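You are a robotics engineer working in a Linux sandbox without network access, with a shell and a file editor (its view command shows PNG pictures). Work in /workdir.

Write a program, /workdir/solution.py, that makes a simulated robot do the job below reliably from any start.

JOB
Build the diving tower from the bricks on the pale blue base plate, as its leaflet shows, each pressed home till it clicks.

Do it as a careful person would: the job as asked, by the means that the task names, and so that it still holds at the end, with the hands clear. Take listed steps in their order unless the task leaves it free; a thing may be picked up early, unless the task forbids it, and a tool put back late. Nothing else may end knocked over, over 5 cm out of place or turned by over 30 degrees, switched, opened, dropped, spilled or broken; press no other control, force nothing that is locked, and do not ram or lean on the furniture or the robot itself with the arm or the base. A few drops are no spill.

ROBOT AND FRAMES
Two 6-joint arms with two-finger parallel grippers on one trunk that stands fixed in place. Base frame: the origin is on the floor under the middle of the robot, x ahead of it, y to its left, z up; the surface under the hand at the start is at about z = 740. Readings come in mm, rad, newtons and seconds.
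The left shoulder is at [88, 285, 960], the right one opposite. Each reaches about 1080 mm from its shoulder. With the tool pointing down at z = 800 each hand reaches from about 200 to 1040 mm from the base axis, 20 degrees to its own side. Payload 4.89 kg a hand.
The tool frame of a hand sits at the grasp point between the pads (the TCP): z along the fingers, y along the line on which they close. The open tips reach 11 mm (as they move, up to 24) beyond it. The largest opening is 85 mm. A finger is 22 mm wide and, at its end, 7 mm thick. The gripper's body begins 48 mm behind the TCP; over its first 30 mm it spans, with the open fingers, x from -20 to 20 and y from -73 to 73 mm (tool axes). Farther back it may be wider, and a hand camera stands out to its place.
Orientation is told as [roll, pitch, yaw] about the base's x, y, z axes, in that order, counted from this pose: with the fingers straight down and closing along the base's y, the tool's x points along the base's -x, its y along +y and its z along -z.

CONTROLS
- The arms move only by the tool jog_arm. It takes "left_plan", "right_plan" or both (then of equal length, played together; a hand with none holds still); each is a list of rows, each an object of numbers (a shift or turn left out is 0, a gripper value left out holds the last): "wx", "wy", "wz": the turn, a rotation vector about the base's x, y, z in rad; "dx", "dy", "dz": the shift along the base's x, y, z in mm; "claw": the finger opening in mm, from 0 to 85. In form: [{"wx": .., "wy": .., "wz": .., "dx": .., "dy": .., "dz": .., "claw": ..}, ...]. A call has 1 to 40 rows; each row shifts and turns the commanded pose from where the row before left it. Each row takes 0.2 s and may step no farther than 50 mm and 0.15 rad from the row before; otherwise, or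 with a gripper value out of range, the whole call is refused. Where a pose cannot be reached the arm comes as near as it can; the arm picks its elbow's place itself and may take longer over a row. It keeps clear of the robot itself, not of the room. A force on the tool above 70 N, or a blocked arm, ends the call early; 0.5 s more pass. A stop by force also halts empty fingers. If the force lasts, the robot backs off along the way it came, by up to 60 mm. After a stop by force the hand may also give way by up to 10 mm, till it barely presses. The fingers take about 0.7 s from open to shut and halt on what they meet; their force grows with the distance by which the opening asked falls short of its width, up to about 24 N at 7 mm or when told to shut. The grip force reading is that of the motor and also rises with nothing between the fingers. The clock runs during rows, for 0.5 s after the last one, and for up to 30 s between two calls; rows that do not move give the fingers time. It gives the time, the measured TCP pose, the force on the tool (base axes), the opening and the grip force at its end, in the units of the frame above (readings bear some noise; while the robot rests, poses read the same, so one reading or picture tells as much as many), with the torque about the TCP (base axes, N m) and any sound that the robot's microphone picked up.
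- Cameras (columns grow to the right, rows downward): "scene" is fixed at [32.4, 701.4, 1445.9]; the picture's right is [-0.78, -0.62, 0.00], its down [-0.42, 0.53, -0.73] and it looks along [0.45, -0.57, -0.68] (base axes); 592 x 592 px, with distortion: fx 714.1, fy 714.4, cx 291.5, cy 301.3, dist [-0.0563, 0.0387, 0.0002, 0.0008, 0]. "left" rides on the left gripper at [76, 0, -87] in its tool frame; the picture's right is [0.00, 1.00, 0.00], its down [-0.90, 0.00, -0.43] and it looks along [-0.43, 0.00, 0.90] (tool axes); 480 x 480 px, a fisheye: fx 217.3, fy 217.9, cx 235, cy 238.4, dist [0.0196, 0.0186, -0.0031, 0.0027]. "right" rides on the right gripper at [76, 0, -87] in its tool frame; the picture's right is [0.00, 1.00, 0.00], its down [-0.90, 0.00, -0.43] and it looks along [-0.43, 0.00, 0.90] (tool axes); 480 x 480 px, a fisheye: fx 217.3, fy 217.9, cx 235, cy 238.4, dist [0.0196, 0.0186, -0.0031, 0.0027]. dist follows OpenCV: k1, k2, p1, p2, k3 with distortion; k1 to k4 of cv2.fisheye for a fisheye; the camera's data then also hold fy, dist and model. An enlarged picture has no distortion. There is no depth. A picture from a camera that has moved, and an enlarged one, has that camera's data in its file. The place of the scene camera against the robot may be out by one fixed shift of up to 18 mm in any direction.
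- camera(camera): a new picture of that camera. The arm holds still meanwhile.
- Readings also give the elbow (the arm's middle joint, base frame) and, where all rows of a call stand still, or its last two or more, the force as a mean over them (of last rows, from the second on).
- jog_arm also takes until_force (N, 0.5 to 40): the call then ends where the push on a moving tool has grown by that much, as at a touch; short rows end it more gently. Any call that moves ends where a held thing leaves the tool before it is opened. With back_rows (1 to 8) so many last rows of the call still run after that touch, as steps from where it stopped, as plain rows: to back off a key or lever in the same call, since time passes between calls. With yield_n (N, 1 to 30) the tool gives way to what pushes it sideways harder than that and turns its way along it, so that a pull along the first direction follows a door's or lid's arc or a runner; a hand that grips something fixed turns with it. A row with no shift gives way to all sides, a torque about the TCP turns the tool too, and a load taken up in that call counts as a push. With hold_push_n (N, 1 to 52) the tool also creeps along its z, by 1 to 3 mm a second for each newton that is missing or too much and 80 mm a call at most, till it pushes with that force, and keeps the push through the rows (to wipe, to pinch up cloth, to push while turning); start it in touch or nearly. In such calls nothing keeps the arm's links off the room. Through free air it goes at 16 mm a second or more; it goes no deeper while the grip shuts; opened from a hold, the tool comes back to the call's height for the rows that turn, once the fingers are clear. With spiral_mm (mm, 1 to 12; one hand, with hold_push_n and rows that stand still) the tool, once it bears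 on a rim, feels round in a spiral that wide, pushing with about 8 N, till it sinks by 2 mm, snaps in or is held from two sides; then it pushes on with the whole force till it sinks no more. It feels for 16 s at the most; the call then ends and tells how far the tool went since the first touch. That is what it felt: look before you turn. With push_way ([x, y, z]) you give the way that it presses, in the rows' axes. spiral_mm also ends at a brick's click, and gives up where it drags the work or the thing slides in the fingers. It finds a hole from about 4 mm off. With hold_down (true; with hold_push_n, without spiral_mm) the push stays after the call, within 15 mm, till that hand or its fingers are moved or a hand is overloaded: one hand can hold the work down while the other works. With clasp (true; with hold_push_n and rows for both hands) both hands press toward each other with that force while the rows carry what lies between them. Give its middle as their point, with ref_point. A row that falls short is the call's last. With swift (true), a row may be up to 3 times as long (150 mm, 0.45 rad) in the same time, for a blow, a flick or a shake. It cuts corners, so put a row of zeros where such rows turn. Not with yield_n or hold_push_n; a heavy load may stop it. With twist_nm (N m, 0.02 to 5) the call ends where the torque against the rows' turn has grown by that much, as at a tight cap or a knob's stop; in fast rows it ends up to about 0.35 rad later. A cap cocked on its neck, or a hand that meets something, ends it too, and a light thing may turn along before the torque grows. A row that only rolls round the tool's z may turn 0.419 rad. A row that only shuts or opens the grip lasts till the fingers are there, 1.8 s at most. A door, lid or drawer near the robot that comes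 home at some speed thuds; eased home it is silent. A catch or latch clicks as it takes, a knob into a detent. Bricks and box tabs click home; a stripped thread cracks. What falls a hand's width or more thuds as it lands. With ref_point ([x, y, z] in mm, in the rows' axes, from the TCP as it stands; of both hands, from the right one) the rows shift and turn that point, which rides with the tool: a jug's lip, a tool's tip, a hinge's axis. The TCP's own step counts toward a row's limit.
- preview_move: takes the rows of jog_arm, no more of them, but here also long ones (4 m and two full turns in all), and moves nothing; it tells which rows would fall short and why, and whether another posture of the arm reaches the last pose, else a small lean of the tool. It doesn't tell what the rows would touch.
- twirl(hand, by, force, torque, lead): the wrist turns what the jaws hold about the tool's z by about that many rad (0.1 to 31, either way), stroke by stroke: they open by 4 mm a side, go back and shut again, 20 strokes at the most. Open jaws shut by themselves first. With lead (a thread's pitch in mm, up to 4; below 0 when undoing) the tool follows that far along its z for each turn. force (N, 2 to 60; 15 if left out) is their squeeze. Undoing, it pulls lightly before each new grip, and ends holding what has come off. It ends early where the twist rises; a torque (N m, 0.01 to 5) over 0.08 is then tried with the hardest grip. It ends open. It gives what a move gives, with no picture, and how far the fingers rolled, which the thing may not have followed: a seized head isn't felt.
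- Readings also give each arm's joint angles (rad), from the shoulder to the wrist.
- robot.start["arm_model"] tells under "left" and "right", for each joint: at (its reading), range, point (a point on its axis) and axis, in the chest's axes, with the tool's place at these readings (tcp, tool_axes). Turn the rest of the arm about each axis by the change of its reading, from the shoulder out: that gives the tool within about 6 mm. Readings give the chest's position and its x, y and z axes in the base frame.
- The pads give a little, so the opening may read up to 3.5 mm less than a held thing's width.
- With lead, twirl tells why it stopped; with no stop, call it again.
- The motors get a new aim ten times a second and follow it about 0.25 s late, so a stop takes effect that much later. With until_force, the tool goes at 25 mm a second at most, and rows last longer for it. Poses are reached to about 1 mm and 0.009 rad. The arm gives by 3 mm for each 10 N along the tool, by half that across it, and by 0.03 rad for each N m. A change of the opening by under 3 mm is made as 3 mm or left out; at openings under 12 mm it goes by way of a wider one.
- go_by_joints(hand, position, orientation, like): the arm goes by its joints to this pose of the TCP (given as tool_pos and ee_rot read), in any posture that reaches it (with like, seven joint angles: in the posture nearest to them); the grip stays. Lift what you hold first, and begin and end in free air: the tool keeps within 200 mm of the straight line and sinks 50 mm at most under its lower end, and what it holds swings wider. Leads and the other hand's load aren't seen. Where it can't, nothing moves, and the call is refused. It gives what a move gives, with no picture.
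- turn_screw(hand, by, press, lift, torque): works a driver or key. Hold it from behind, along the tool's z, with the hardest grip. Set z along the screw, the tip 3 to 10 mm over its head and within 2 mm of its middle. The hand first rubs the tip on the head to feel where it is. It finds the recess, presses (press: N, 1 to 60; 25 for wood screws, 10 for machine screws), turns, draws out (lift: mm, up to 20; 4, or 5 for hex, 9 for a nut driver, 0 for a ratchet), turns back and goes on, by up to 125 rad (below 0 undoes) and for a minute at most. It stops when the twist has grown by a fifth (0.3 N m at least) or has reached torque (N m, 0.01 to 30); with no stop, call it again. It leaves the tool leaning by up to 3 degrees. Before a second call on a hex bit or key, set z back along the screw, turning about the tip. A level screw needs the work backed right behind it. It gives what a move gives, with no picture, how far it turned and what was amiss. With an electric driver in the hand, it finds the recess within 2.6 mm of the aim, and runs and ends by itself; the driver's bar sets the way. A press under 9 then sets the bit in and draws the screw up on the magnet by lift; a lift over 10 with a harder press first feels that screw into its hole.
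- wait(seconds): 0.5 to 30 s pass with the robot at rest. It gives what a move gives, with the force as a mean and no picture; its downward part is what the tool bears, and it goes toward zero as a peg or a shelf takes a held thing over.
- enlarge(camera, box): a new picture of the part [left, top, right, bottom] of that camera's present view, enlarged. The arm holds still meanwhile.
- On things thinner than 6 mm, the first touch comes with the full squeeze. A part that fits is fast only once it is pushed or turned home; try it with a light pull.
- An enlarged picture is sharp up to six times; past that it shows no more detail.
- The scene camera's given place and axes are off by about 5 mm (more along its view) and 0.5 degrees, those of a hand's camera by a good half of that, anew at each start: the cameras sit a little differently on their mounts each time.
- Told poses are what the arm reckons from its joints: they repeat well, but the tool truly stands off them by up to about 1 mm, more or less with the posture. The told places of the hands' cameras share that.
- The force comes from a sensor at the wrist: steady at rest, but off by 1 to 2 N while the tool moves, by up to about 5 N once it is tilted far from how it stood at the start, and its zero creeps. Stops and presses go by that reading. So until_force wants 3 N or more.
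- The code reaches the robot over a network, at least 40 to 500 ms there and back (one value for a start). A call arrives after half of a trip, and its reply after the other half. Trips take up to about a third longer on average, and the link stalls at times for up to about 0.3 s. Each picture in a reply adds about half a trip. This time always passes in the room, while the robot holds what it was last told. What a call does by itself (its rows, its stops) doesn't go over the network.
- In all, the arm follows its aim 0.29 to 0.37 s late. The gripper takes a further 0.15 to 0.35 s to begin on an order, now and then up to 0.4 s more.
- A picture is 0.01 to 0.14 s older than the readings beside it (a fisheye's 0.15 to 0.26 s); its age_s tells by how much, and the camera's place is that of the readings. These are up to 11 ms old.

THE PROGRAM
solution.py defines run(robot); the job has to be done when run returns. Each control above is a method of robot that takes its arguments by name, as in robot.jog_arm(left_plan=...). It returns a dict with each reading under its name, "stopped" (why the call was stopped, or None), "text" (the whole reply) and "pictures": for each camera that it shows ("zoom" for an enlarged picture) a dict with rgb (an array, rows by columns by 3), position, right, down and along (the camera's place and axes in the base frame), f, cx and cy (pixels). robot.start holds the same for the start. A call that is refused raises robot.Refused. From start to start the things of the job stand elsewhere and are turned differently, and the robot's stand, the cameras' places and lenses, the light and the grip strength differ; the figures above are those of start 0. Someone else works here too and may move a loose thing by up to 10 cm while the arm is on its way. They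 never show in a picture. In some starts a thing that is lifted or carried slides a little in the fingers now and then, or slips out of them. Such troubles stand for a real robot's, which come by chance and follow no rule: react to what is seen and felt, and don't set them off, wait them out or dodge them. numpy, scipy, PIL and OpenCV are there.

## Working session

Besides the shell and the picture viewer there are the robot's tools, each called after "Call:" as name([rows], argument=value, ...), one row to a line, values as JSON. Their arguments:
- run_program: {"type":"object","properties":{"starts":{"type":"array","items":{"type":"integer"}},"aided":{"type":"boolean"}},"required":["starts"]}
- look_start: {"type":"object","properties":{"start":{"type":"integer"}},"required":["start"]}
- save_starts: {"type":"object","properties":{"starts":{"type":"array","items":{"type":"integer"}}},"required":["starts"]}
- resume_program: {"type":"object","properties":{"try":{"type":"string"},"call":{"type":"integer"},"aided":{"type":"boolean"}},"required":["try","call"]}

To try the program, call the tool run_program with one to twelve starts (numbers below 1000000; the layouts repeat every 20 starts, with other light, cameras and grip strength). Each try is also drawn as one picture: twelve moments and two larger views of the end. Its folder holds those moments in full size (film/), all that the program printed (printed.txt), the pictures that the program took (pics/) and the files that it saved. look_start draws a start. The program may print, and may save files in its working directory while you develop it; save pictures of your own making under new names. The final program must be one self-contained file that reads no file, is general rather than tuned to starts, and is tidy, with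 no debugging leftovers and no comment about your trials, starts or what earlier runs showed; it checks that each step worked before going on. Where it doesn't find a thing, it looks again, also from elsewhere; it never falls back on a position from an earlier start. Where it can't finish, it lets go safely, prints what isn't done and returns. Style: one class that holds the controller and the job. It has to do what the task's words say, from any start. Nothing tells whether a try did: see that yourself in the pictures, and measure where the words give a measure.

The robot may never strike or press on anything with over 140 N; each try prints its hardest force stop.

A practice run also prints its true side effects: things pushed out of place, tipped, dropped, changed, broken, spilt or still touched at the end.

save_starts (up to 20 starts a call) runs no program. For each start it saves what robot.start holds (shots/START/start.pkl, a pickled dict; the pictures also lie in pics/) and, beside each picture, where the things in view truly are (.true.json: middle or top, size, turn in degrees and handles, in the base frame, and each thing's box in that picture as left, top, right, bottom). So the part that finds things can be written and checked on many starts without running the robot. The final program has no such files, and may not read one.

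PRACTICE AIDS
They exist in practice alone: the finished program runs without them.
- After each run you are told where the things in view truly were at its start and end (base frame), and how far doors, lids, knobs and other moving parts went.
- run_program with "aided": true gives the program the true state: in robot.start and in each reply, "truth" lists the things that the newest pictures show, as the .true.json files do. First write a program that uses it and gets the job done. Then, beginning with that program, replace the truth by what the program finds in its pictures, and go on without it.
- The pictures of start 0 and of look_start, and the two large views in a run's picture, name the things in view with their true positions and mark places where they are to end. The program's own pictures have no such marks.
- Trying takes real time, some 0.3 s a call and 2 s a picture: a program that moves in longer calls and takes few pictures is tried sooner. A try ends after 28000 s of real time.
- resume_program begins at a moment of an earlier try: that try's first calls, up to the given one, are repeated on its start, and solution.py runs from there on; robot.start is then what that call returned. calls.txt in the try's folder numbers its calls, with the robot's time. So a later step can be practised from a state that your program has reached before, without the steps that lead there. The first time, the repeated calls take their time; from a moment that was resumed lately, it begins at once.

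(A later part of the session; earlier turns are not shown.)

Call:
run_program(starts=[35,37,38,39,52,53], aided=true)

```text
start 35: the program ran to its end; ended at 730 s after 560 calls; force stops 0; side effects: none; picture: runs/015_start35/film.png
truly, at the start (base frame, mm): light blue base plate middle [493.0, -77.0, 751.0], turned -90.0 degrees; white two-by-four brick middle [476.0, -221.0, 758.0], turned -72.0 degrees; red two-by-four brick middle [539.0, 163.0, 758.0], turned -145.0 degrees; white two-by-four brick middle [712.0, 148.0, 752.0], turned 120.0 degrees; yellow two-by-six building plate middle [369.0, 48.0, 751.0], turned -152.0 degrees; red two-by-two sloped brick middle [594.0, -72.0, 758.0], turned -11.0 degrees; red two-by-four brick middle [356.0, -70.0, 758.0], turned -168.0 degrees; yellow two-by-six building plate middle [387.0, -202.0, 751.0], turned 107.0 degrees; orange two-by-three building plate middle [628.0, -301.0, 751.0], turned -11.0 degrees; green two-by-two brick middle [660.0, 277.0, 752.0], turned -93.0 degrees; green two-by-two sloped brick middle [321.0, -237.0, 756.0], turned -91.0 degrees; diving tower leaflet middle [817.0, -185.0, 873.0], turned -86.0 degrees; tower staircase middle [625.0, -600.0, 775.0], turned -90.0 degrees; brick work board middle [483.0, -77.0, 743.0], turned -91.0 degrees; slide tower middle [625.0, -680.0, 781.0], turned -90.0 degrees; beaded lane line middle [725.0, -675.0, 763.0], turned -90.0 degrees
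truly, at the end (base frame, mm): light blue base plate middle [489.0, -75.0, 751.0], turned -90.0 degrees; white two-by-four brick middle [456.0, -123.0, 764.0], turned 90.0 degrees; red two-by-four brick middle [456.0, -123.0, 783.0], turned -90.0 degrees; white two-by-four brick middle [457.0, -123.0, 803.0], turned 90.0 degrees; yellow two-by-six building plate middle [457.0, -107.0, 815.0], turned 90.0 degrees; red two-by-two sloped brick middle [457.0, -139.0, 828.0], turned -90.0 degrees; red two-by-four brick middle [520.0, -123.0, 764.0], turned -90.0 degrees; yellow two-by-six building plate middle [520.0, -107.0, 777.0], turned -90.0 degrees; orange two-by-three building plate middle [521.0, -19.0, 758.0], turned 90.0 degrees; green two-by-two brick middle [457.0, -11.0, 764.0], turned 180.0 degrees; green two-by-two sloped brick middle [457.0, -11.0, 783.0], turned -91.0 degrees
DROP 0 white 2x4 brick tilt 0.5
DROP 1 red 2x4 brick tilt 1.0
DROP 3 yellow 2x6 plate tilt 0.4
DROP 4 red slope tilt 0.8
DROP 7 orange 2x3 plate tilt 0.6
The diving tower is built.

start 37: the program ran to its end; ended at 1221 s after 940 calls; force stops 0; side effects: none; picture: runs/015_start37/film.png
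truly, at the start (base frame, mm): light blue base plate middle [673.0, 4.0, 751.0], turned -14.0 degrees; white two-by-four brick middle [521.0, -276.0, 756.0], turned 9.0 degrees; red two-by-four brick middle [595.0, 122.0, 758.0], turned -3.0 degrees; white two-by-four brick middle [866.0, 75.0, 755.0], turned 168.0 degrees; yellow two-by-six building plate middle [541.0, 321.0, 745.0], turned -128.0 degrees; red two-by-two sloped brick middle [805.0, -22.0, 758.0], turned 48.0 degrees; red two-by-four brick middle [633.0, -304.0, 758.0], turned 5.0 degrees; yellow two-by-six building plate middle [515.0, 0.0, 745.0], turned -87.0 degrees; orange two-by-three building plate middle [804.0, -236.0, 751.0], turned 170.0 degrees; green two-by-two brick middle [819.0, 330.0, 752.0], turned 42.0 degrees; green two-by-two sloped brick middle [564.0, -114.0, 758.0], turned -83.0 degrees; brick work board middle [690.0, -30.0, 743.0], turned -90.0 degrees
truly, at the end (base frame, mm): light blue base plate middle [679.0, 4.0, 751.0], turned -14.0 degrees; white two-by-four brick middle [641.0, 47.0, 764.0], turned -14.0 degrees; red two-by-four brick middle [625.0, -15.0, 764.0], turned -14.0 degrees; white two-by-four brick middle [641.0, 47.0, 802.0], turned 166.0 degrees; yellow two-by-six building plate middle [656.0, 43.0, 815.0], turned 166.0 degrees; red two-by-two sloped brick middle [625.0, 51.0, 828.0], turned 166.0 degrees; red two-by-four brick middle [641.0, 47.0, 783.0], turned -14.0 degrees; yellow two-by-six building plate middle [531.0, 11.0, 745.0], turned -90.0 degrees; orange two-by-three building plate middle [812.0, -237.0, 751.0], turned 169.0 degrees; green two-by-two brick middle [819.0, 330.0, 752.0], turned 42.0 degrees; green two-by-two sloped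 brick middle [573.0, -114.0, 758.0], turned -84.0 degrees
DROP 2 white 2x4 brick tilt 1.1
DROP 3 yellow 2x6 plate tilt 0.4
Trying anew: the fingers didn't close on the yellow 2x6 plate.
Trying anew: the fingers didn't close on the yellow 2x6 plate.
Trying anew: the fingers didn't close on the yellow 2x6 plate.
Trying anew: the fingers didn't close on the yellow 2x6 plate.
Trying anew: the fingers didn't close on the yellow 2x6 plate.
Trying anew: the fingers didn't close on the yellow 2x6 plate.
Trying anew: the fingers didn't close on the yellow 2x6 plate.
Trying anew: the fingers didn't close on the yellow 2x6 plate.
Trying anew: the fingers didn't close on the yellow 2x6 plate.
Trying anew: the fingers didn't close on the yellow 2x6 plate.
Trying anew: the fingers didn't close on the yellow 2x6 plate.
Trying anew: the fingers didn't close on the yellow 2x6 plate.
Not done; still to be set on: yellow 2x6 plate, orange 2x3 plate, green 2x2 brick, green s

start 38: the program ran to its end; ended at 876 s after 876 calls; force stops 0; side effects: none; picture: runs/015_start38/film.png
truly, at the start (base frame, mm): light blue base plate middle [398.0, 138.0, 751.0], turned -80.0 degrees; white two-by-four brick middle [243.0, 151.0, 758.0], turned -72.0 degrees; red two-by-four brick middle [248.0, 276.0, 758.0], turned 76.0 degrees; white two-by-four brick middle [534.0, 244.0, 758.0], turned -86.0 degrees; yellow two-by-six building plate middle [383.0, 318.0, 751.0], turned 40.0 degrees; red two-by-two sloped brick middle [499.0, 33.0, 758.0], turned -153.0 degrees; red two-by-four brick middle [395.0, -36.0, 758.0], turned 151.0 degrees; yellow two-by-six building plate middle [227.0, -22.0, 750.0], turned 52.0 degrees; orange two-by-three building plate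 middle [529.0, -79.0, 751.0], turned 43.0 degrees; green two-by-two brick middle [282.0, 493.0, 752.0], turned -137.0 degrees; green two-by-two sloped brick middle [274.0, 81.0, 758.0], turned -45.0 degrees; diving tower leaflet middle [723.0, 171.0, 873.0], turned -104.0 degrees; brick work board middle [390.0, 120.0, 743.0], turned -90.0 degrees; tower staircase middle [525.0, -400.0, 775.0], turned -90.0 degrees
truly, at the end (base frame, mm): light blue base plate middle [398.0, 138.0, 751.0], turned -79.0 degrees; white two-by-four brick middle [420.0, 191.0, 803.0], turned -79.0 degrees; red two-by-four brick middle [195.0, 270.0, 752.0], turned 42.0 degrees; white two-by-four brick middle [420.0, 191.0, 764.0], turned -79.0 degrees; yellow two-by-six building plate middle [306.0, -25.0, 751.0], turned 0.0 degrees; red two-by-two sloped brick middle [416.0, 207.0, 828.0], turned 102.0 degrees; red two-by-four brick middle [420.0, 191.0, 783.0], turned 101.0 degrees; yellow two-by-six building plate middle [423.0, 175.0, 815.0], turned -79.0 degrees; orange two-by-three building plate middle [529.0, -79.0, 751.0], turned 43.0 degrees; green two-by-two brick middle [307.0, 58.0, 758.0], turned -180.0 degrees; green two-by-two sloped brick middle [485.0, 18.0, 758.0], turned -60.0 degrees
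DROP 0 white 2x4 brick tilt 0.3
DROP 1 red 2x4 brick tilt 0.7
DROP 3 yellow 2x6 plate tilt 0.5
DROP 5 red 2x4 brick tilt 0.6
Not done; still to be set on: red 2x4 brick, yellow 2x6 plate, orange 2x3 plate, green 2x2

start 39: the program ran to its end; ended at 2434 s after 886 calls; force stops 0; side effects: none; picture: runs/015_start39/film.png
truly, at the start (base frame, mm): light blue base plate middle [401.0, -30.0, 751.0], turned -89.0 degrees; white two-by-four brick middle [214.0, -124.0, 755.0], turned -60.0 degrees; red two-by-four brick middle [220.0, 51.0, 756.0], turned 24.0 degrees; white two-by-four brick middle [534.0, 84.0, 758.0], turned 38.0 degrees; yellow two-by-six building plate middle [378.0, 334.0, 745.0], turned 148.0 degrees; red two-by-two sloped brick middle [571.0, -22.0, 752.0], turned -107.0 degrees; red two-by-four brick middle [292.0, -76.0, 758.0], turned -53.0 degrees; yellow two-by-six building plate middle [278.0, -230.0, 751.0], turned 45.0 degrees; orange two-by-three building plate middle [491.0, -303.0, 751.0], turned -89.0 degrees; green two-by-two brick middle [233.0, 271.0, 756.0], turned -168.0 degrees; green two-by-two sloped brick middle [435.0, -186.0, 758.0], turned 160.0 degrees; diving tower leaflet middle [703.0, -65.0, 873.0], turned -90.0 degrees; brick work board middle [390.0, -30.0, 743.0], turned -90.0 degrees
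truly, at the end (base frame, mm): light blue base plate middle [400.0, -31.0, 751.0], turned -89.0 degrees; white two-by-four brick middle [369.0, -80.0, 802.0], turned -89.0 degrees; red two-by-four brick middle [221.0, -67.0, 755.0], turned -134.0 degrees; white two-by-four brick middle [368.0, -80.0, 764.0], turned 91.0 degrees; yellow two-by-six building plate middle [378.0, 334.0, 745.0], turned 148.0 degrees; red two-by-two sloped brick middle [369.0, -96.0, 828.0], turned -89.0 degrees; red two-by-four brick middle [369.0, -79.0, 783.0], turned 91.0 degrees; yellow two-by-six building plate middle [368.0, -64.0, 815.0], turned -89.0 degrees; orange two-by-three building plate middle [491.0, -303.0, 751.0], turned -89.0 degrees; green two-by-two brick middle [233.0, 271.0, 756.0], turned -168.0 degrees; green two-by-two sloped brick middle [435.0, -186.0, 758.0], turned 160.0 degrees
Trying anew: the red 2x4 brick isn't where it was last seen.
DROP 1 red 2x4 brick tilt 1.0
Trying anew: the red 2x4 brick isn't where it was last seen.
Trying anew: the left arm fell short of a pose.
Trying anew: no red 2x4 brick is to be seen.
Trying anew: no red 2x4 brick is to be seen.
Trying anew: no red 2x4 brick is to be seen.
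Not done; still to be set on: red 2x4 brick, yellow 2x6 plate, orange 2x3 plate, green 2x2

start 52: the program ran to its end; ended at 1497 s after 873 calls; force stops 0; side effects: none; picture: runs/015_start52/film.png
truly, at the start (base frame, mm): light blue base plate middle [424.0, 178.0, 751.0], turned 180.0 degrees; white two-by-four brick middle [538.0, -287.0, 752.0], turned 86.0 degrees; red two-by-four brick middle [367.0, 332.0, 758.0], turned 117.0 degrees; white two-by-four brick middle [614.0, 28.0, 755.0], turned -131.0 degrees; yellow two-by-six building plate middle [359.0, 426.0, 745.0], turned 33.0 degrees; red two-by-two sloped brick middle [677.0, 360.0, 752.0], turned -78.0 degrees; red two-by-four brick middle [440.0, -60.0, 758.0], turned 43.0 degrees; yellow two-by-six building plate middle [334.0, -7.0, 751.0], turned -36.0 degrees; orange two-by-three building plate middle [579.0, -89.0, 751.0], turned 58.0 degrees; green two-by-two brick middle [301.0, 70.0, 758.0], turned 156.0 degrees; green two-by-two sloped brick middle [399.0, -291.0, 752.0], turned 38.0 degrees; diving tower leaflet middle [769.0, 48.0, 873.0], turned -89.0 degrees; brick work board middle [440.0, 70.0, 743.0], turned -90.0 degrees
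truly, at the end (base frame, mm): light blue base plate middle [424.0, 172.0, 751.0], turned -178.0 degrees; white two-by-four brick middle [473.0, 142.0, 803.0], turned 2.0 degrees; red two-by-four brick middle [471.0, 205.0, 764.0], turned 2.0 degrees; white two-by-four brick middle [473.0, 141.0, 764.0], turned -178.0 degrees; yellow two-by-six building plate middle [455.0, 205.0, 777.0], turned 2.0 degrees; red two-by-two sloped brick middle [489.0, 142.0, 828.0], turned 2.0 degrees; red two-by-four brick middle [473.0, 142.0, 783.0], turned 2.0 degrees; yellow two-by-six building plate middle [457.0, 141.0, 815.0], turned 2.0 degrees; orange two-by-three building plate middle [367.0, 202.0, 758.0], turned 2.0 degrees; green two-by-two brick middle [361.0, 138.0, 764.0], turned 2.0 degrees; green two-by-two sloped brick middle [361.0, 138.0, 783.0], turned 2.0 degrees
DROP 0 white 2x4 brick tilt 0.9
DROP 1 red 2x4 brick tilt 0.4
DROP 3 yellow 2x6 plate tilt 0.5
DROP 5 red 2x4 brick tilt 0.4
Trying anew: the red 2x4 brick isn't where it was last seen.
DROP 8 green 2x2 brick tilt 0.7
Trying anew: the green 2x2 brick isn't where it was last seen.
Trying anew: the green 2x2 brick isn't where it was last seen.
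Trying anew: the green 2x2 brick isn't where it was last seen.
The diving tower is built.

start 53: the program ran to its end; ended at 1601 s after 882 calls; force stops 0; side effects: none; picture: runs/015_start53/film.png
truly, at the start (base frame, mm): light blue base plate middle [462.0, -23.0, 751.0], turned 158.0 degrees; white two-by-four brick middle [359.0, -305.0, 758.0], turned 155.0 degrees; red two-by-four brick middle [470.0, 219.0, 758.0], turned -150.0 degrees; white two-by-four brick middle [604.0, 124.0, 756.0], turned -60.0 degrees; yellow two-by-six building plate middle [279.0, 105.0, 750.0], turned -162.0 degrees; red two-by-two sloped brick middle [606.0, 207.0, 755.0], turned -153.0 degrees; red two-by-four brick middle [352.0, -186.0, 758.0], turned 161.0 degrees; yellow two-by-six building plate middle [315.0, -29.0, 751.0], turned 119.0 degrees; orange two-by-three building plate middle [609.0, -37.0, 749.0], turned -178.0 degrees; green two-by-two brick middle [311.0, 192.0, 758.0], turned -158.0 degrees; green two-by-two sloped brick middle [266.0, -187.0, 752.0], turned -158.0 degrees; diving tower leaflet middle [770.0, 73.0, 873.0], turned -91.0 degrees; brick work board middle [440.0, -30.0, 743.0], turned -90.0 degrees; tower staircase middle [575.0, -550.0, 775.0], turned -90.0 degrees
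truly, at the end (base frame, mm): light blue base plate middle [459.0, -23.0, 751.0], turned 158.0 degrees; white two-by-four brick middle [427.0, 25.0, 764.0], turned 158.0 degrees; red two-by-four brick middle [427.0, 24.0, 783.0], turned 158.0 degrees; white two-by-four brick middle [427.0, 24.0, 802.0], turned -22.0 degrees; yellow two-by-six building plate middle [418.0, -41.0, 777.0], turned 158.0 degrees; red two-by-two sloped brick middle [412.0, 30.0, 828.0], turned 157.0 degrees; red two-by-four brick middle [403.0, -35.0, 764.0], turned -22.0 degrees; yellow two-by-six building plate middle [442.0, 18.0, 815.0], turned 158.0 degrees; orange two-by-three building plate middle [499.0, -74.0, 758.0], turned 158.0 degrees; green two-by-two brick middle [503.0, 87.0, 762.0], turned -178.0 degrees; green two-by-two sloped brick middle [266.0, -187.0, 752.0], turned -158.0 degrees
DROP 1 red 2x4 brick tilt 0.6
DROP 2 white 2x4 brick tilt 0.5
DROP 4 red slope tilt 0.4
DROP 5 red 2x4 brick tilt 0.3
Trying anew: the yellow 2x6 plate slipped out of the fingers.
DROP 8 green 2x2 brick tilt 0.8
Trying anew: the green 2x2 brick isn't where it was last seen.
Trying anew: the green 2x2 brick isn't where it was last seen.
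Trying anew: the green 2x2 brick isn't where it was last seen.
Trying anew: the green 2x2 brick isn't where it was last seen.
Trying anew: the green 2x2 brick isn't where it was last seen.
Trying anew: the green 2x2 brick isn't where it was last seen.
Trying anew: the green 2x2 brick isn't where it was last seen.
Trying anew: the green 2x2 brick isn't where it was last seen.
Not done; still to be set on: green 2x2 brick, green slope.
```

```bash
cd /workdir/runs/015_start37; n=$(grep -n "didn't close" log.txt | head -1 | cut -d: -f1); sed -n "$((n-22)),$((n+45))p" log.txt | cut -c1-170; grep " plan " log.txt | tail -48 | awk '{print $7,$9,$10,$11,$12,$13,$14,$15,$16,$17,$18,$19}' | uniq | head -30
```

```text
   jog 336 l n4  [616.9 -14.6 782.7] h-104.0 t0.4 F[-4.   2.5 16.9] w63.7  
   jog 337 l n4  [617.  -14.4 779.8] h-104.0 t0.6 F[-7.   5.3 27.4] w63.7  HEARD click
   jog 338 l n2  [617.  -14.4 779.7] h-104.0 t0.6 F[-0.3  0.8 13.5] w63.7  
   jog 340 l n2  [616.5 -14.1 779.4] h-103.9 t0.6 F[ 2.2 -1.4  4.2] w63.7  
  PRESS 7 -0.03 -0.52 3.13 0.26 0.15 0.00 tip 8.8 sank 3.7 click True
   jog 341 l n1  [616.1 -13.  778.5] h-103.9 t0.6 F[-0.1 -0.3  0.3] w69.6  
   jog 342 l n5  [615.5 -13.  818. ] h-103.9 t0.6 F[ 0.3 -0.5  0.1] w69.6  
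 measure #121 (0.1s): red 2x4 brick 0.76 [616.2 -14.2 752.7] h-14.0 t0.7 moved 0.56
 track_tower #122 (0.2s): 0.60 [670.6   5.9 746.7] h-14.0 t0.2 OFF 0.04 -0.67 -0.36 rot [-0.6 -0.   0. ] apart 0.70
The red 2x4 brick is home.
 plan #122 (2.5s): yellow 2x6 plate left grip [ 0.   0.  25.1] h180.0 t0.0 open 45.5 cost 20.2
   jog 348 l n6  [512.5  -1.6 830. ] h-86.2 t0.7 F[ 0.6 -0.1 -0.4] w45.5  
 measure #123 (0.0s): yellow 2x6 plate 0.74 [515.6   0.2 740.1] h93.6 t0.9 moved 3.22
 plan #123 (2.5s): yellow 2x6 plate left grip [ 0.   0.  25.1] h180.0 t0.0 open 45.5 cost 20.0
   jog 351 l n2  [515.9   1.  814.9] h-86.8 t1.2 F[0.3 0.3 0.8] w45.2  
   jog 352 l n2  [516.1   0.8 796.9] h-86.3 t0.7 F[0.  0.2 0.2] w45.5  
 measure #124 (0.0s): yellow 2x6 plate 0.78 [515.5   0.6 740.6] h93.6 t0.8 moved 0.70
   jog 355 l n8 uf [515.1   0.4 771.1] h-86.3 t1.0 F[-0.2 -0.5  0.7] w45.2  
   jog 356 l n4 uf [515.7   0.5 768.2] h-86.3 t0.7 F[-0.7 -0.4  1.4] w45.5 TOUCH 
   jog 358 l n1  [515.8   0.1 771. ] h-86.3 t0.7 F[-2.1  1.1  8.1] w25.1  
   jog 360 l n1  [515.7   0.2 771. ] h-86.3 t0.7 F[-0.1 -0.6 -0.2] w45.5  
   jog 361 l n3  [515.3   1.2 808.2] h-86.3 t0.7 F[-0.2  0.  -0.2] w45.5  
Trying anew: the fingers didn't close on the yellow 2x6 plate.
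 plan #124 (2.9s): yellow 2x6 plate left grip [-12.    0.   25.1] h180.0 t0.0 open 45.5 cost 26.0
   jog 365 l n2  [515.3   1.2 814.8] h-86.3 t0.7 F[ 0.   0.2 -1.1] w45.5  
   jog 366 l n2  [516.7 -10.1 830.8] h-86.3 t1.0 F[ 0.1 -0.6 -0.1] w45.5  
 measure #125 (0.0s): yellow 2x6 plate 0.74 [515.9   0.2 739.9] h93.7 t0.7 moved 0.94
 plan #125 (2.9s): yellow 2x6 plate left grip [-12.    0.   25.1] h180.0 t0.0 open 45.5 cost 26.0
   jog 371 l n2  [516.8 -11.2 815.3] h-86.3 t0.7 F[0.4 0.  0. ] w45.5  
   jog 372 l n2  [516.8 -11.1 797. ] h-86.3 t1.0 F[0.7 0.1 0.7] w45.5  
 measure #126 (0.0s): yellow 2x6 plate 0.74 [515.4   0.5 740.4] h93.6 t0.8 moved 0.79
   jog 374 l n8 uf [516.1 -11.  769.9] h-86.8 t0.6 F[ 0.2 -0.7 -0.2] w45.5  
   jog 376 l n3 uf [516.1 -11.  768.2] h-86.3 t0.6 F[-0.1 -0.9  0.5] w45.5 TOUCH 
   jog 378 l n1  [516.3 -11.4 771. ] h-86.3 t0.7 F[0.3 0.4 5.9] w25.7  
   jog 379 l n1  [516.1 -11.4 771. ] h-86.3 t0.7 F[ 0.  -0.4 -0.3] w45.5  
   jog 381 l n4  [516.2 -10.8 808.4] h-86.3 t0.7 F[ 0.8 -0.1  0. ] w45.5  
Trying anew: the fingers didn't close on the yellow 2x6 plate.
 plan #126 (2.8s): yellow 2x6 plate left grip [12.   0.  25.1] h0.0 t0.0 open 45.5 cost 28.9
   jog 385 l n2  [516.  -10.6 814.6] h-86.3 t0.7 F[ 0.5 -0.5 -0.4] w45.5  
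   jog 391 l n26  [513.5  14.5 830.1] h93.8 t1.0 F[-0.3 -0.2  0.4] w45.5  
 measure #127 (0.0s): yellow 2x6 plate 0.76 [514.8   0.7 740.2] h93.4 t0.7 moved 1.52
 plan #127 (2.5s): yellow 2x6 plate left grip [12.   0.  25.1] h0.0 t0.0 open 45.5 cost 27.0
   jog 395 l n2  [514.7  12.2 815.1] h93.2 t0.7 F[ 0.7 -0.7  0.5] w45.5  
   jog 396 l n2  [514.4  12.2 797.7] h93.7 t0.7 F[ 0.2 -0.3  0.1] w45.5  
 measure #128 (0.0s): yellow 2x6 plate 0.71 [515.1   0.5 740.3] h93.5 t0.8 moved 0.54
   jog 398 l n8 uf [514.6  12.  770.1] h93.2 t0.7 F[-0.7  0.2  0.5] w45.5  
   jog 399 l n3 uf [515.   11.8 768.4] h93.2 t0.9 F[0.4 0.7 0.3] w45.5 TOUCH 
   jog 401 l n1  [515.1  11.6 771.1] h93.2 t0.6 F[1.5 0.3 6.2] w25.1  
   jog 402 l n1  [514.8  11.7 771.1] h93.2 t0.6 F[ 0.4 -0.2 -0.1] w45.2  
   jog 404 l n3  [515.   11.8 808.3] h93.2 t0.6 F[ 0.3 -0.1  0.3] w45.2  
Trying anew: the fingers didn't close on the yellow 2x6 plate.
 plan #128 (2.6s): yellow 2x6 plate left grip [24.   0.  25.1] h0.0 t0.0 open 45.5 cost 33.0
   jog 408 l n2  [514.8  12.  814.6] h93.2 t0.6 F[ 0.   0.1 -0.6] w45.2  
   jog 409 l n2  [513.3  23.2 831.2] h93.2 t1.2 F[0.4 0.  0. ] w45.2  
 measure #129 (0.0s): yellow 2x6 plate 0.78 [515.1   0.4 740.7] h93.6 t0.6 moved 0.86
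 plan #129 (2.7s): yellow 2x6 plate left grip [24.   0.  25.1] h0.0 t0.0 open 45.5 cost 33.0
   jog 413 l n2  [514.   23.2 815.2] h93.7 t0.5 F[-0.2  0.8  0.4] w45.2  
   jog 414 l n2  [514.3  24.5 797.1] h93.7 t0.7 F[ 0.2 -0.6  0.8] w45.2  
 measure #130 (0.0s): yellow 2x6 plate 0.72 [515.5   0.3 740.6] h93.6 t0.6 moved 0.49
   jog 416 l n8 uf [515.   23.4 771.5] h93.7 t0.9 F[1.  0.2 0.8] w45.2  
   jog 418 l n4 uf [514.5  23.9 768.1] h93.8 t0.3 F[-0.5  0.6  0.8] w45.2 TOUCH 
   jog 420 l n1  [514.7  23.8 771.1] h93.8 t0.1 F[1.4 2.  6.4] w25.1  
   jog 421 l n1  [514.7  23.9 771.1] h93.8 t0.1 F[ 1.3  0.5 -0.2] w45.2  
   jog 422 l n3  [514.3  24.1 808.4] h93.8 t0.1 F[0.  0.2 0. ] w45.2  
Trying anew: the fingers didn't close on the yellow 2x6 plate.
 plan #130 (2.0s): yellow 2x6 plate left grip [-24.    0.   25.1] h180.0 t0.0 open 45.5 cost 33.9
   jog 426 l n2  [514.1  24.1 814.4] h93.8 t0.1 F[ 0.   0.  -0.4] w45.2  
   jog 432 l n26  [517.  -23.9 830.2] h-86.6 t0.4 F[0.1 0.1 0.2] w45.2  
right [-16.6 0. 26.8] h0.0 t11.5 open 45.5 cost 79.8  
right [ 4. 0. 25.1] h0.0 t0.0 open 45.5 cost 62.0 
right [40.6 0. 26.8] h0.0 t11.5 open 45.5 cost 85.0  
right [-16.6 0. 26.8] h0.0 t11.5 open 45.5 cost 79.8  
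right [40.6 0. 26.8] h0.0 t11.5 open 45.5 cost 64.8  
right [40.6 0. 27.5] h0.0 t21.8 open 45.5 cost 55.1  
right [-8. 0. 25.1] h0.0 t0.0 open 45.5 cost 66.0  
right [ 4. 0. 25.1] h0.0 t0.0 open 45.5 cost 62.0 
right [-8. 0. 25.1] h0.0 t0.0 open 45.5 cost 66.1  
right [40.6 0. 26.8] h0.0 t11.5 open 45.5 cost 65.9  
right [-8. 0. 25.1] h0.0 t0.0 open 45.5 cost 66.1  
right [-7.4 0. 26.8] h0.0 t11.5 open 45.5 cost 67.7  
right [16. 0. 25.1] h0.0 t0.0 open 45.5 cost 68.0  
right [28. 0. 25.1] h0.0 t0.0 open 45.5 cost 75.9  
right [28. 0. 25.1] h0.0 t0.0 open 45.5 cost 76.1  
right [ 4. 0. 25.1] h0.0 t0.0 open 45.5 cost 82.0 
right [-28. 0. 25.1] h0.0 t0.0 open 45.5 cost 76.1  
right [-16.6 0. 26.8] h0.0 t11.5 open 45.5 cost 79.8  
right [ 4. 0. 25.1] h0.0 t0.0 open 45.5 cost 82.0 
right [40.6 0. 26.8] h0.0 t11.5 open 45.5 cost 85.5  
right [-8. 0. 25.1] h0.0 t0.0 open 45.5 cost 66.0  
right [40.6 0. 26.8] h0.0 t11.5 open 45.5 cost 85.8  
right [-40.6 0. 26.8] h0.0 t11.5 open 45.5 cost 86.0  
right [40.6 0. 26.8] h0.0 t11.5 open 45.5 cost 85.8  
right [-19.4 0. 26.8] h0.0 t11.5 open 45.5 cost 65.3  
right [-8. 0. 25.1] h0.0 t0.0 open 45.5 cost 86.0  
right [-8. 0. 25.1] h0.0 t0.0 open 45.5 cost 86.1  
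right [16. 0. 25.1] h0.0 t0.0 open 45.5 cost 88.0  
right [40.6 0. 26.8] h0.0 t11.5 open 45.5 cost 89.2  
right [-19.4 0. 26.8] h0.0 t11.5 open 45.5 cost 85.6  
```

```bash
cd /workdir/runs/015_start38; n=$(grep -n "DROP 5" log.txt | head -1 | cut -d: -f1); sed -n "$n,\$p" log.txt | grep -v "^   jog" | cut -c1-210 | head -70
```

```text
DROP 5 red 2x4 brick tilt 0.6
Trying anew: the red 2x4 brick test drop.
  TRUTH [('white four bri', [420.0, 191.0, 803.0], -79.0, 0), ('red four brick', [194.0, 270.0, 752.0], 41.0, 0), ('white four bri', [420.0, 191.0, 764.0], -79.0, 0), ('yellow six bui', [383.0, 318.0, 751.0], 4
 note #131 (0.0s): red 2x4 brick [195.2 272.7 739.9] h41.7 t0.6 0.78
 search_near #131 (1.1s): done
 survey #131 (0.0s): missing {} loose 5
 reaches #131 (0.0s): NO right [195.1 272.4 765.8] h-48.3 t0.6 right hand would fall short: row 4, 5, 6, 7, 8 (row 4: the arm would meet the other arm; short by 28.0 mm and 0.14 rad; no clear posture reaches th
 reaches #131 (0.0s): NO right [195.1 272.4 765.8] h131.7 t0.6 right hand would fall short: row 6, 7, 8, 9, 10, 11, 12 (row 6: the arm would meet the other arm; short by 9.0 mm and 0.122 rad; no clear posture r
 reaches #131 (0.0s): NO right [197.5 269.8 767.6] h-48.3 t11.8 right hand would fall short: row 4, 5, 6, 7 (row 4: the arm would meet the other arm; short by 23.0 mm and 0.122 rad; no clear posture reaches the
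 reaches #131 (0.0s): NO right [192.8 275.1 767.6] h131.6 t11.1 right hand would fall short: row 6, 7, 8, 9, 10, 11 (row 6: the arm would meet the other arm; short by 21.0 mm and 0.297 rad; no clear posture rea
 reaches #131 (0.0s): NO right [197.5 269.8 767.6] h131.7 t11.8 right hand would fall short: row 7, 8, 9, 10, 11, 12 (row 7: the arm would meet the other arm; short by 17.0 mm and 0.262 rad; no clear posture re
 reaches #131 (0.0s): NO right [192.8 275.1 767.6] h-48.4 t11.1 right hand would fall short: row 3, 4, 5, 6, 7, 8 (row 3: the arm would meet the other arm; short by 9.0 mm and 0.052 rad; no clear posture reache
 reaches #131 (0.0s): NO right [199.5 267.5 768.5] h131.8 t22.2 right hand would fall short: row 7, 8, 9, 10, 11, 12 (row 7: the arm would meet the other arm; short by 5.0 mm and 0.07 rad; no clear posture reac
 reaches #131 (0.0s): NO right [190.7 277.4 768.6] h-48.4 t21.4 right hand would fall short: row 3, 4, 5, 6, 7, 8 (row 3: the arm would meet the other arm; short by 10.0 mm and 0.052 rad; no clear posture reach
 reaches #131 (0.0s): NO right [199.5 267.5 768.5] h-48.2 t22.2 right hand would fall short: row 4, 5, 6, 7 (row 4: the arm would meet the other arm; short by 5.0 mm and 0.035 rad; no clear posture reaches the 
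 reaches #131 (0.0s): NO right [190.7 277.4 768.6] h131.6 t21.4 right hand would fall short: row 5, 6, 7, 8, 9, 10, 11 (row 5: the arm would meet the other arm; short by 7.0 mm and 0.105 rad; no clear posture r
 reaches #131 (0.0s): NO right [195.1 272.4 771.2] h41.7 t0.6 right hand would fall short: row 3, 4, 5, 6 (row 3: the arm would meet the other arm; short by 9.0 mm and 0.035 rad; no clear posture reaches the la
 reaches #131 (0.0s): NO right [192.1 269.7 771.1] h41.7 t0.6 right hand would fall short: row 3, 4, 5, 6 (row 3: the arm would meet the other arm; short by 9.0 mm and 0.035 rad; no clear posture reaches the la
 reaches #131 (0.0s): NO right [198.1 275.  771.2] h41.7 t0.6 right hand would fall short: row 3, 4, 5, 6 (row 3: the arm would meet the other arm; short by 8.0 mm and 0.035 rad; no clear posture reaches the la
 reaches #131 (0.0s): NO right [195.1 272.4 771.2] h-138.3 t0.6 right hand would fall short: row 12, 13, 14, 15, 16, 17, 18 (row 12: the arm would meet the other arm; short by 7.0 mm and 0.157 rad; no clear pos
 reaches #131 (0.0s): NO right [189.1 267.1 771.1] h41.7 t0.6 right hand would fall short: row 3, 4, 5, 6 (row 3: the arm would meet the other arm; short by 9.0 mm and 0.035 rad; no clear posture reaches the la
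 reaches #131 (0.0s): NO right [201.1 277.7 771.3] h41.7 t0.6 right hand would fall short: row 3, 4, 5, 6 (row 3: the arm would meet the other arm; short by 8.0 mm and 0.035 rad; no clear posture reaches the la
 reaches #131 (0.0s): NO right [192.1 269.7 771.1] h-138.3 t0.6 right hand would fall short: row 12, 13, 14, 15, 16, 17, 18 (row 12: the arm would meet the other arm; short by 9.0 mm and 0.209 rad; no clear pos
 reaches #131 (0.0s): NO right [198.1 275.  771.2] h-138.3 t0.6 right hand would fall short: row 12, 13, 14, 15, 16, 17, 18 (row 12: the arm would meet the other arm; short by 5.0 mm and 0.122 rad; no clear pos
 reaches #131 (0.0s): NO right [186.2 264.4 771.1] h41.7 t0.6 right hand would fall short: row 3, 4, 5, 6 (row 3: the arm would meet the other arm; short by 10.0 mm and 0.052 rad; no clear posture reaches the l
 reaches #131 (0.0s): NO right [204.1 280.4 771.3] h41.7 t0.6 right hand would fall short: row 3, 4, 5, 6 (row 3: the arm would meet the other arm; short by 7.0 mm and 0.035 rad; no clear posture reaches the la
 reaches #131 (0.0s): NO right [189.1 267.1 771.1] h-138.3 t0.6 right hand would fall short: row 12, 13, 14, 15, 16, 17, 18 (row 12: the arm would meet the other arm; short by 11.0 mm and 0.262 rad; no clear po
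 reaches #131 (0.0s): NO right [201.1 277.7 771.3] h-138.3 t0.6 right hand would fall short: row 13, 14, 15, 16, 17, 18 (row 13: the arm would meet the other arm; short by 12.0 mm and 0.297 rad; no clear postur
 reaches #131 (0.0s): NO right [183.2 261.8 771. ] h41.7 t0.6 right hand would fall short: row 3, 4, 5, 6 (row 3: the arm would meet the other arm; short by 13.0 mm and 0.052 rad; no clear posture reaches the l
 reaches #131 (0.0s): NO right [207.1 283.  771.3] h41.7 t0.6 right hand would fall short: row 3, 4, 5, 6 (row 3: the arm would meet the other arm; short by 7.0 mm and 0.035 rad; no clear posture reaches the la
 reaches #131 (0.0s): NO right [186.2 264.4 771.1] h-138.3 t0.6 right hand would fall short: row 11, 12, 13, 14, 15, 16, 17, 18 (row 11: the arm would meet the other arm; short by 2.0 mm and 0.052 rad; no clear
 reaches #131 (0.0s): NO right [204.1 280.4 771.3] h-138.3 t0.6 right hand would fall short: row 13, 14, 15, 16, 17, 18 (row 13: the arm would meet the other arm; short by 9.0 mm and 0.209 rad; no clear posture
 reaches #131 (0.0s): NO right [180.2 259.1 771. ] h41.7 t0.6 right hand would fall short: row 3, 4, 5, 6 (row 3: the arm would meet the other arm; short by 15.0 mm and 0.07 rad; no clear posture reaches the la
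 reaches #131 (0.0s): NO right [210.1 285.7 771.4] h41.7 t0.6 right hand would fall short: row 3, 4, 5, 6 (row 3: the arm would meet the other arm; short by 7.0 mm and 0.035 rad; no clear posture reaches the la
 reaches #131 (0.0s): NO right [194.6 272.  772.9] h41.6 t12.0 right hand would fall short: row 3, 4, 5, 6 (row 3: the arm would meet the other arm; short by 9.0 mm and 0.035 rad; no clear posture reaches the l
 reaches #131 (0.0s): NO right [195.6 272.8 772.9] h41.7 t10.9 right hand would fall short: row 4, 5, 6 (row 4: the arm would meet the other arm; short by 48.0 mm and 0.227 rad; no clear posture reaches the las
 reaches #131 (0.0s): NO right [183.2 261.8 771. ] h-138.3 t0.6 right hand would fall short: row 11, 12, 13, 14, 15, 16, 17, 18 (row 11: the arm would meet the other arm; short by 4.0 mm and 0.087 rad; no clear
 reaches #131 (0.0s): NO right [197.6 274.6 772.9] h41.6 t12.0 right hand would fall short: row 3, 4, 5, 6 (row 3: the arm would meet the other arm; short by 8.0 mm and 0.035 rad; no clear posture reaches the l
 reaches #131 (0.0s): NO right [192.6 270.1 772.9] h41.7 t10.9 right hand would fall short: row 3, 4, 5, 6 (row 3: the arm would meet the other arm; short by 4.0 mm and 0.017 rad; no clear posture reaches the l
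 reaches #131 (0.0s): NO right [207.1 283.  771.3] h-138.3 t0.6 right hand would fall short: row 13, 14, 15, 16, 17, 18 (row 13: the arm would meet the other arm; short by 6.0 mm and 0.157 rad; no clear posture
 reaches #131 (0.0s): NO right [191.7 269.3 772.9] h41.6 t12.0 right hand would fall short: row 3, 4, 5, 6 (row 3: the arm would meet the other arm; short by 10.0 mm and 0.052 rad; no clear posture reaches the 
 reaches #131 (0.0s): NO right [198.6 275.5 772.9] h41.7 t10.9 right hand would fall short: row 4, 5, 6 (row 4: the arm would meet the other arm; short by 46.0 mm and 0.209 rad; no clear posture reaches the las
 reaches #131 (0.0s): NO right [180.2 259.1 771. ] h-138.3 t0.6 right hand would fall short: row 11, 12, 13, 14, 15, 16, 17, 18 (row 11: the arm would meet the other arm; short by 5.0 mm and 0.122 rad; no clear
 reaches #131 (0.0s): NO right [200.6 277.3 773. ] h41.6 t12.0 right hand would fall short: row 3, 4, 5, 6 (row 3: the arm would meet the other arm; short by 10.0 mm and 0.052 rad; no clear posture reaches the 
 reaches #131 (0.0s): NO right [189.6 267.5 772.8] h41.7 t10.9 right hand would fall short: row 3, 4, 5, 6 (row 3: the arm would meet the other arm; short by 4.0 mm and 0.017 rad; no clear posture reaches the l
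 reaches #131 (0.0s): NO right [210.1 285.7 771.4] h-138.3 t0.6 right hand would fall short: row 13, 14, 15, 16, 17, 18 (row 13: the arm would meet the other arm; short by 4.0 mm and 0.087 rad; no clear posture
 reaches #131 (0.0s): NO right [194.6 272.  772.9] h-138.4 t12.0 right hand would fall short: row 11, 12, 13, 14, 15, 16, 17, 18 (row 11: the arm would meet the other arm; short by 4.0 mm and 0.105 rad; no clea
 reaches #131 (0.0s): NO right [195.6 272.8 772.9] h-138.3 t10.9 right hand would fall short: row 13, 14, 15, 16, 17, 18 (row 13: the arm would meet the other arm; short by 5.0 mm and 0.122 rad; no clear postur
 reaches #131 (0.0s): NO right [188.7 266.6 772.8] h41.6 t12.0 right hand would fall short: row 3, 4, 5, 6 (row 3: the arm would meet the other arm; short by 13.0 mm and 0.052 rad; no clear posture reaches the 
 reaches #131 (0.0s): NO right [201.6 278.1 773. ] h41.7 t10.9 right hand would fall short: row 4, 5, 6 (row 4: the arm would meet the other arm; short by 46.0 mm and 0.209 rad; no clear posture reaches the las
 reaches #131 (0.0s): NO right [197.6 274.6 772.9] h-138.4 t12.0 right hand would fall short: row 11, 12, 13, 14, 15, 16, 17, 18 (row 11: the arm would meet the other arm; short by 3.0 mm and 0.07 rad; no clear
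 reaches #131 (0.0s): NO right [192.6 270.1 772.9] h-138.3 t10.9 right hand would fall short: row 13, 14, 15, 16, 17, 18 (row 13: the arm would meet the other arm; short by 8.0 mm and 0.192 rad; no clear postur
 reaches #131 (0.0s): NO right [203.6 279.9 773. ] h41.6 t12.0 right hand would fall short: row 3, 4, 5, 6 (row 3: the arm would meet the other arm; short by 11.0 mm and 0.052 rad; no clear posture reaches the 
 reaches #131 (0.0s): NO right [186.6 264.8 772.8] h41.7 t10.9 right hand would fall short: row 3, 4, 5, 6 (row 3: the arm would meet the other arm; short by 7.0 mm and 0.035 rad; no clear posture reaches the l
 reaches #131 (0.0s): NO right [191.7 269.3 772.9] h-138.4 t12.0 right hand would fall short: row 11, 12, 13, 14, 15, 16, 17, 18 (row 11: the arm would meet the other arm; short by 5.0 mm and 0.14 rad; no clear
 reaches #131 (0.0s): NO right [198.6 275.5 772.9] h-138.3 t10.9 right hand would fall short: row 13, 14, 15, 16, 17, 18 (row 13: the arm would meet the other arm; short by 3.0 mm and 0.07 rad; no clear posture
 reaches #131 (0.0s): NO right [185.7 264.  772.8] h41.6 t12.0 right hand would fall short: row 3, 4, 5, 6 (row 3: the arm would meet the other arm; short by 15.0 mm and 0.07 rad; no clear posture reaches the l
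 reaches #131 (0.0s): NO right [204.5 280.8 773. ] h41.7 t10.9 right hand would fall short: row 4, 5, 6 (row 4: the arm would meet the other arm; short by 44.0 mm and 0.209 rad; no clear posture reaches the las
 reaches #131 (0.0s): NO right [200.6 277.3 773. ] h-138.4 t12.0 right hand would fall short: row 12, 13, 14, 15, 16, 17, 18 (row 12: the arm would meet the other arm; short by 11.0 mm and 0.279 rad; no clear p
 reaches #131 (0.0s): NO right [189.6 267.5 772.8] h-138.3 t10.9 right hand would fall short: row 13, 14, 15, 16, 17, 18 (row 13: the arm would meet the other arm; short by 11.0 mm and 0.262 rad; no clear postu
 reaches #131 (0.0s): NO right [206.6 282.6 773. ] h41.6 t12.0 right hand would fall short: row 3, 4, 5, 6 (row 3: the arm would meet the other arm; short by 11.0 mm and 0.052 rad; no clear posture reaches the 
 reaches #131 (0.0s): NO right [183.6 262.2 772.8] h41.7 t10.9 right hand would fall short: row 3, 4, 5, 6 (row 3: the arm would meet the other arm; short by 9.0 mm and 0.035 rad; no clear posture reaches the l
 reaches #131 (0.0s): NO right [188.7 266.6 772.8] h-138.4 t12.0 right hand would fall short: row 11, 12, 13, 14, 15, 16, 17, 18 (row 11: the arm would meet the other arm; short by 7.0 mm and 0.157 rad; no clea
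 reaches #131 (0.0s): NO right [201.6 278.1 773. ] h-138.3 t10.9 right hand would fall short: row 14, 15, 16, 17, 18 (row 14: the arm would meet the other arm; short by 10.0 mm and 0.244 rad; no clear posture r
 reaches #131 (0.0s): NO right [182.7 261.3 772.7] h41.6 t12.0 right hand would fall short: row 3, 4, 5, 6 (row 3: the arm would meet the other arm; short by 16.0 mm and 0.07 rad; no clear posture reaches the l
 reaches #131 (0.0s): NO right [207.5 283.4 773.1] h41.7 t10.9 right hand would fall short: row 4, 5, 6 (row 4: the arm would meet the other arm; short by 43.0 mm and 0.209 rad; no clear posture reaches the las
 reaches #131 (0.0s): NO right [203.6 279.9 773. ] h-138.4 t12.0 right hand would fall short: row 12, 13, 14, 15, 16, 17, 18 (row 12: the arm would meet the other arm; short by 9.0 mm and 0.227 rad; no clear po
 reaches #131 (0.0s): NO right [194.6 271.9 773.6] h41.6 t22.3 right hand would fall short: row 3, 4, 5, 6 (row 3: the arm would meet the other arm; short by 11.0 mm and 0.052 rad; no clear posture reaches the 
 reaches #131 (0.0s): NO right [186.6 264.8 772.8] h-138.3 t10.9 right hand would fall short: row 13, 14, 15, 16, 17, 18 (row 13: the arm would meet the other arm; short by 11.0 mm and 0.279 rad; no clear postu
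 reaches #131 (0.0s): NO right [185.7 264.  772.8] h-138.4 t12.0 right hand would fall short: row 11, 12, 13, 14, 15, 16, 17, 18 (row 11: the arm would meet the other arm; short by 8.0 mm and 0.192 rad; no clea
```

```bash
cd /workdir/runs/015_start39; n=$(grep -n "DROP 1" log.txt | head -1 | cut -d: -f1); grep -n "Trying\|is home" log.txt | cut -c1-90; n=$(grep -n "red slope is home" log.txt | head -1 | cut -d: -f1); sed -n "$n,\$p" log.txt | grep -v "reaches" | cut -c1-150 | head -48; grep TRUTH log.txt | cut -c1-330
```

```text
66:The white 2x4 brick is home.
74:Trying anew: the red 2x4 brick isn't where it was last seen.
98:Trying anew: the red 2x4 brick test drop.
143:The red 2x4 brick is home.
228:The white 2x4 brick is home.
231:Trying anew: the red 2x4 brick isn't where it was last seen.
330:Trying anew: the left arm fell short of a pose.
349:The yellow 2x6 plate is home.
418:The red slope is home.
484:Trying anew: no red 2x4 brick is to be seen.
540:Trying anew: no red 2x4 brick is to be seen.
596:Trying anew: no red 2x4 brick is to be seen.
The red slope is home.
   jog 990 r n16  [ 479.7 -419.3 1300.1] h-0.1 t0.3 F[-0.1  0.6 -0.7] w85.0  
   jog 994 l n14  [420.2  97.4 999.3] h-0.1 t0.2 F[-1.2 -0.6 -0.4] w85.0  
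 calibrate #270 (0.0s): left [-77.7   0.7  88.1] 0.88
   jog 1008 l n11  [ 420.2  367.3 1000.2] h0.1 t0.3 F[-1.9 -2.2 -0.9] w85.0  
 calibrate #282 (0.0s): left [-77.7   0.7  88.1] 0.88
   jog 1014 l n10  [ 479.7  420.7 1300.4] h0.1 t0.3 F[-2.  -1.  -1.1] w85.0  
   jog 1018 r n13  [ 420.  -163.7 1000. ] h-0.1 t0.2 F[ 0.1 -0.4 -0.5] w85.0  
 calibrate #287 (0.0s): right [-76.3   0.5  86.7] 0.81
 note #294 (0.0s): green slope [232.5 279.5 742.2] h101.4 t13.7 0.62
 note #297 (0.0s): orange 2x3 plate [ 488.3 -302.6  745.6] h90.6 t0.6 0.88
   jog 1036 r n11  [ 419.5 -432.3 1000.2] h0.4 t0.2 F[ 0.   0.9 -0.3] w85.0  
 calibrate #307 (0.0s): right [-76.3   0.5  86.7] 0.81
   jog 1047 r n8  [ 470.9 -553.2 1000.1] h22.5 t0.2 F[-0.3  1.1 -0.7] w85.0  
 calibrate #318 (0.0s): right [-76.3   0.5  86.7] 0.81
 hunt #326 (18.9s) red 2x4 brick spots 17424 0.00 
 hunt #326 (11.4s) green 2x2 brick spots 17424 0.00 
 hunt #327 (17.9s) red 2x4 brick spots 17424 0.30 [ 617.2 -620.5  754.7] up [-0.  -0.2  1. ] z [ 0.2 -0.   1. ]
 hunt #327 (10.6s) green 2x2 brick spots 17424 0.00 
   jog 1115 r n10  [ 469.9 -293.  1000.3] h23.1 t0.3 F[ 0.  -0.5 -0.6] w85.0  
 calibrate #327 (0.0s): right [-76.3   0.5  86.7] 0.81
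 hunt #334 (16.1s) red 2x4 brick spots 17346 0.00 
 hunt #334 (10.5s) green 2x2 brick spots 17346 0.41 [ 435.3 -186.1  752.7] up [-0. -0. -1.] z [-0.  0. -1.]
 hunt #335 (0.5s) green 2x2 brick spots 77 0.56 [ 433.7 -186.2  755.9] up [-0.  0.  1.] z [ 0. -0.  1.]
 note #335 (0.0s): green 2x2 brick [ 433.7 -186.2  746.3] h69.4 t0.2 0.56
 hunt #336 (16.7s) red 2x4 brick spots 17034 0.00 
   jog 1166 r n10  [ 469.5  -32.9 1000.2] h23.3 t0.4 F[ 0.3 -0.3 -0.3] w85.0  
 calibrate #336 (0.0s): right [-76.3   0.5  86.7] 0.81
 note #339 (0.0s): green 2x2 brick [232.7 274.3 743. ] h11.7 t13.5 0.69
 hunt #347 (19.3s) red 2x4 brick spots 17701 0.44 [370.4 -80.5 860.7] up [ 0.   1.  -0.1] z [ 1.   0.  -0.1]
 hunt #348 (0.8s) red 2x4 brick spots 186 0.32 [366.6 -76.9 829.3] up [-0.1 -0.1  1. ] z [ 0.1 -0.1  1. ]
 hunt #348 (24.6s) green slope spots 17701 0.00 
 hunt #349 (18.6s) red 2x4 brick spots 17658 0.00 
 hunt #349 (24.5s) green slope spots 17658 0.66 [ 432.8 -188.5  752.9] up [0. 0. 1.] z [0. 0. 1.]
 hunt #350 (0.7s) green slope spots 23 0.85 [ 432.3 -187.   756. ] up [ 0. -0.  1.] z [ 0. -0.  1.]
 note #350 (0.0s): green slope [ 432.1 -186.7  746.4] h159.7 t2.1 0.85
   jog 1255 r n15  [ 481.1 -419.9 1299.9] h-0.3 t0.5 F[-0.2  0.5 -0.9] w85.0  
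   jog 1258 l n11  [ 469.4  226.6 1000.2] h22.6 t0.1 F[-1.4 -0.7 -0.5] w85.0  
 calibrate #350 (0.0s): left [-77.7   0.7  88.1] 0.88
 hunt #354 (17.3s) red 2x4 brick spots 16815 0.00 
 hunt #355 (18.2s) red 2x4 brick spots 17085 0.00 
   jog 1299 l n10  [ 470.4  486.7 1000.1] h23.0 t0.3 F[-1.4 -1.3 -1. ] w85.0  
 calibrate #355 (0.0s): left [-77.7   0.7  88.1] 0.88
 hunt #359 (17.9s) red 2x4 brick spots 17090 0.00 
 hunt #360 (17.4s) red 2x4 brick spots 17207 0.00 
   jog 1340 l n9  [ 360.   367.1 1000.2] h-22.5 t0.4 F[-1.4 -0.5 -0.7] w85.0  
 calibrate #360 (0.0s): left [-77.7   0.7  88.1] 0.88
 hunt #363 (17.2s) red 2x4 brick spots 16815 0.00 
  TRUTH [('white four bri', [214.0, -124.0, 755.0], -60.0, 6), ('red four brick', [220.0, 51.0, 756.0], 24.0, 6), ('white four bri', [369.0, -78.0, 764.0], 91.0, 0), ('red four brick', [292.0, -12.0, 758.0], -57.0, 0), ('yellow six bui', [278.0, -230.0, 751.0], 46.0, 0)] lost at [292.8 -77.3 756.3]
  TRUTH [('white four bri', [213.0, -128.0, 755.0], -48.0, 6), ('red four brick', [220.0, -66.0, 755.0], -134.0, 172), ('white four bri', [369.0, -78.0, 764.0], 91.0, 0), ('red four brick', [292.0, -12.0, 758.0], -57.0, 0)] lost at [300.5 -17.3 849.2]
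  TRUTH [('white four bri', [369.0, -80.0, 802.0], -89.0, 0), ('red four brick', [219.0, -64.0, 755.0], -135.0, 163), ('white four bri', [369.0, -80.0, 764.0], 91.0, 0), ('red four brick', [369.0, -80.0, 783.0], 91.0, 0)] lost at [219.1 -66.2 758.2]
```

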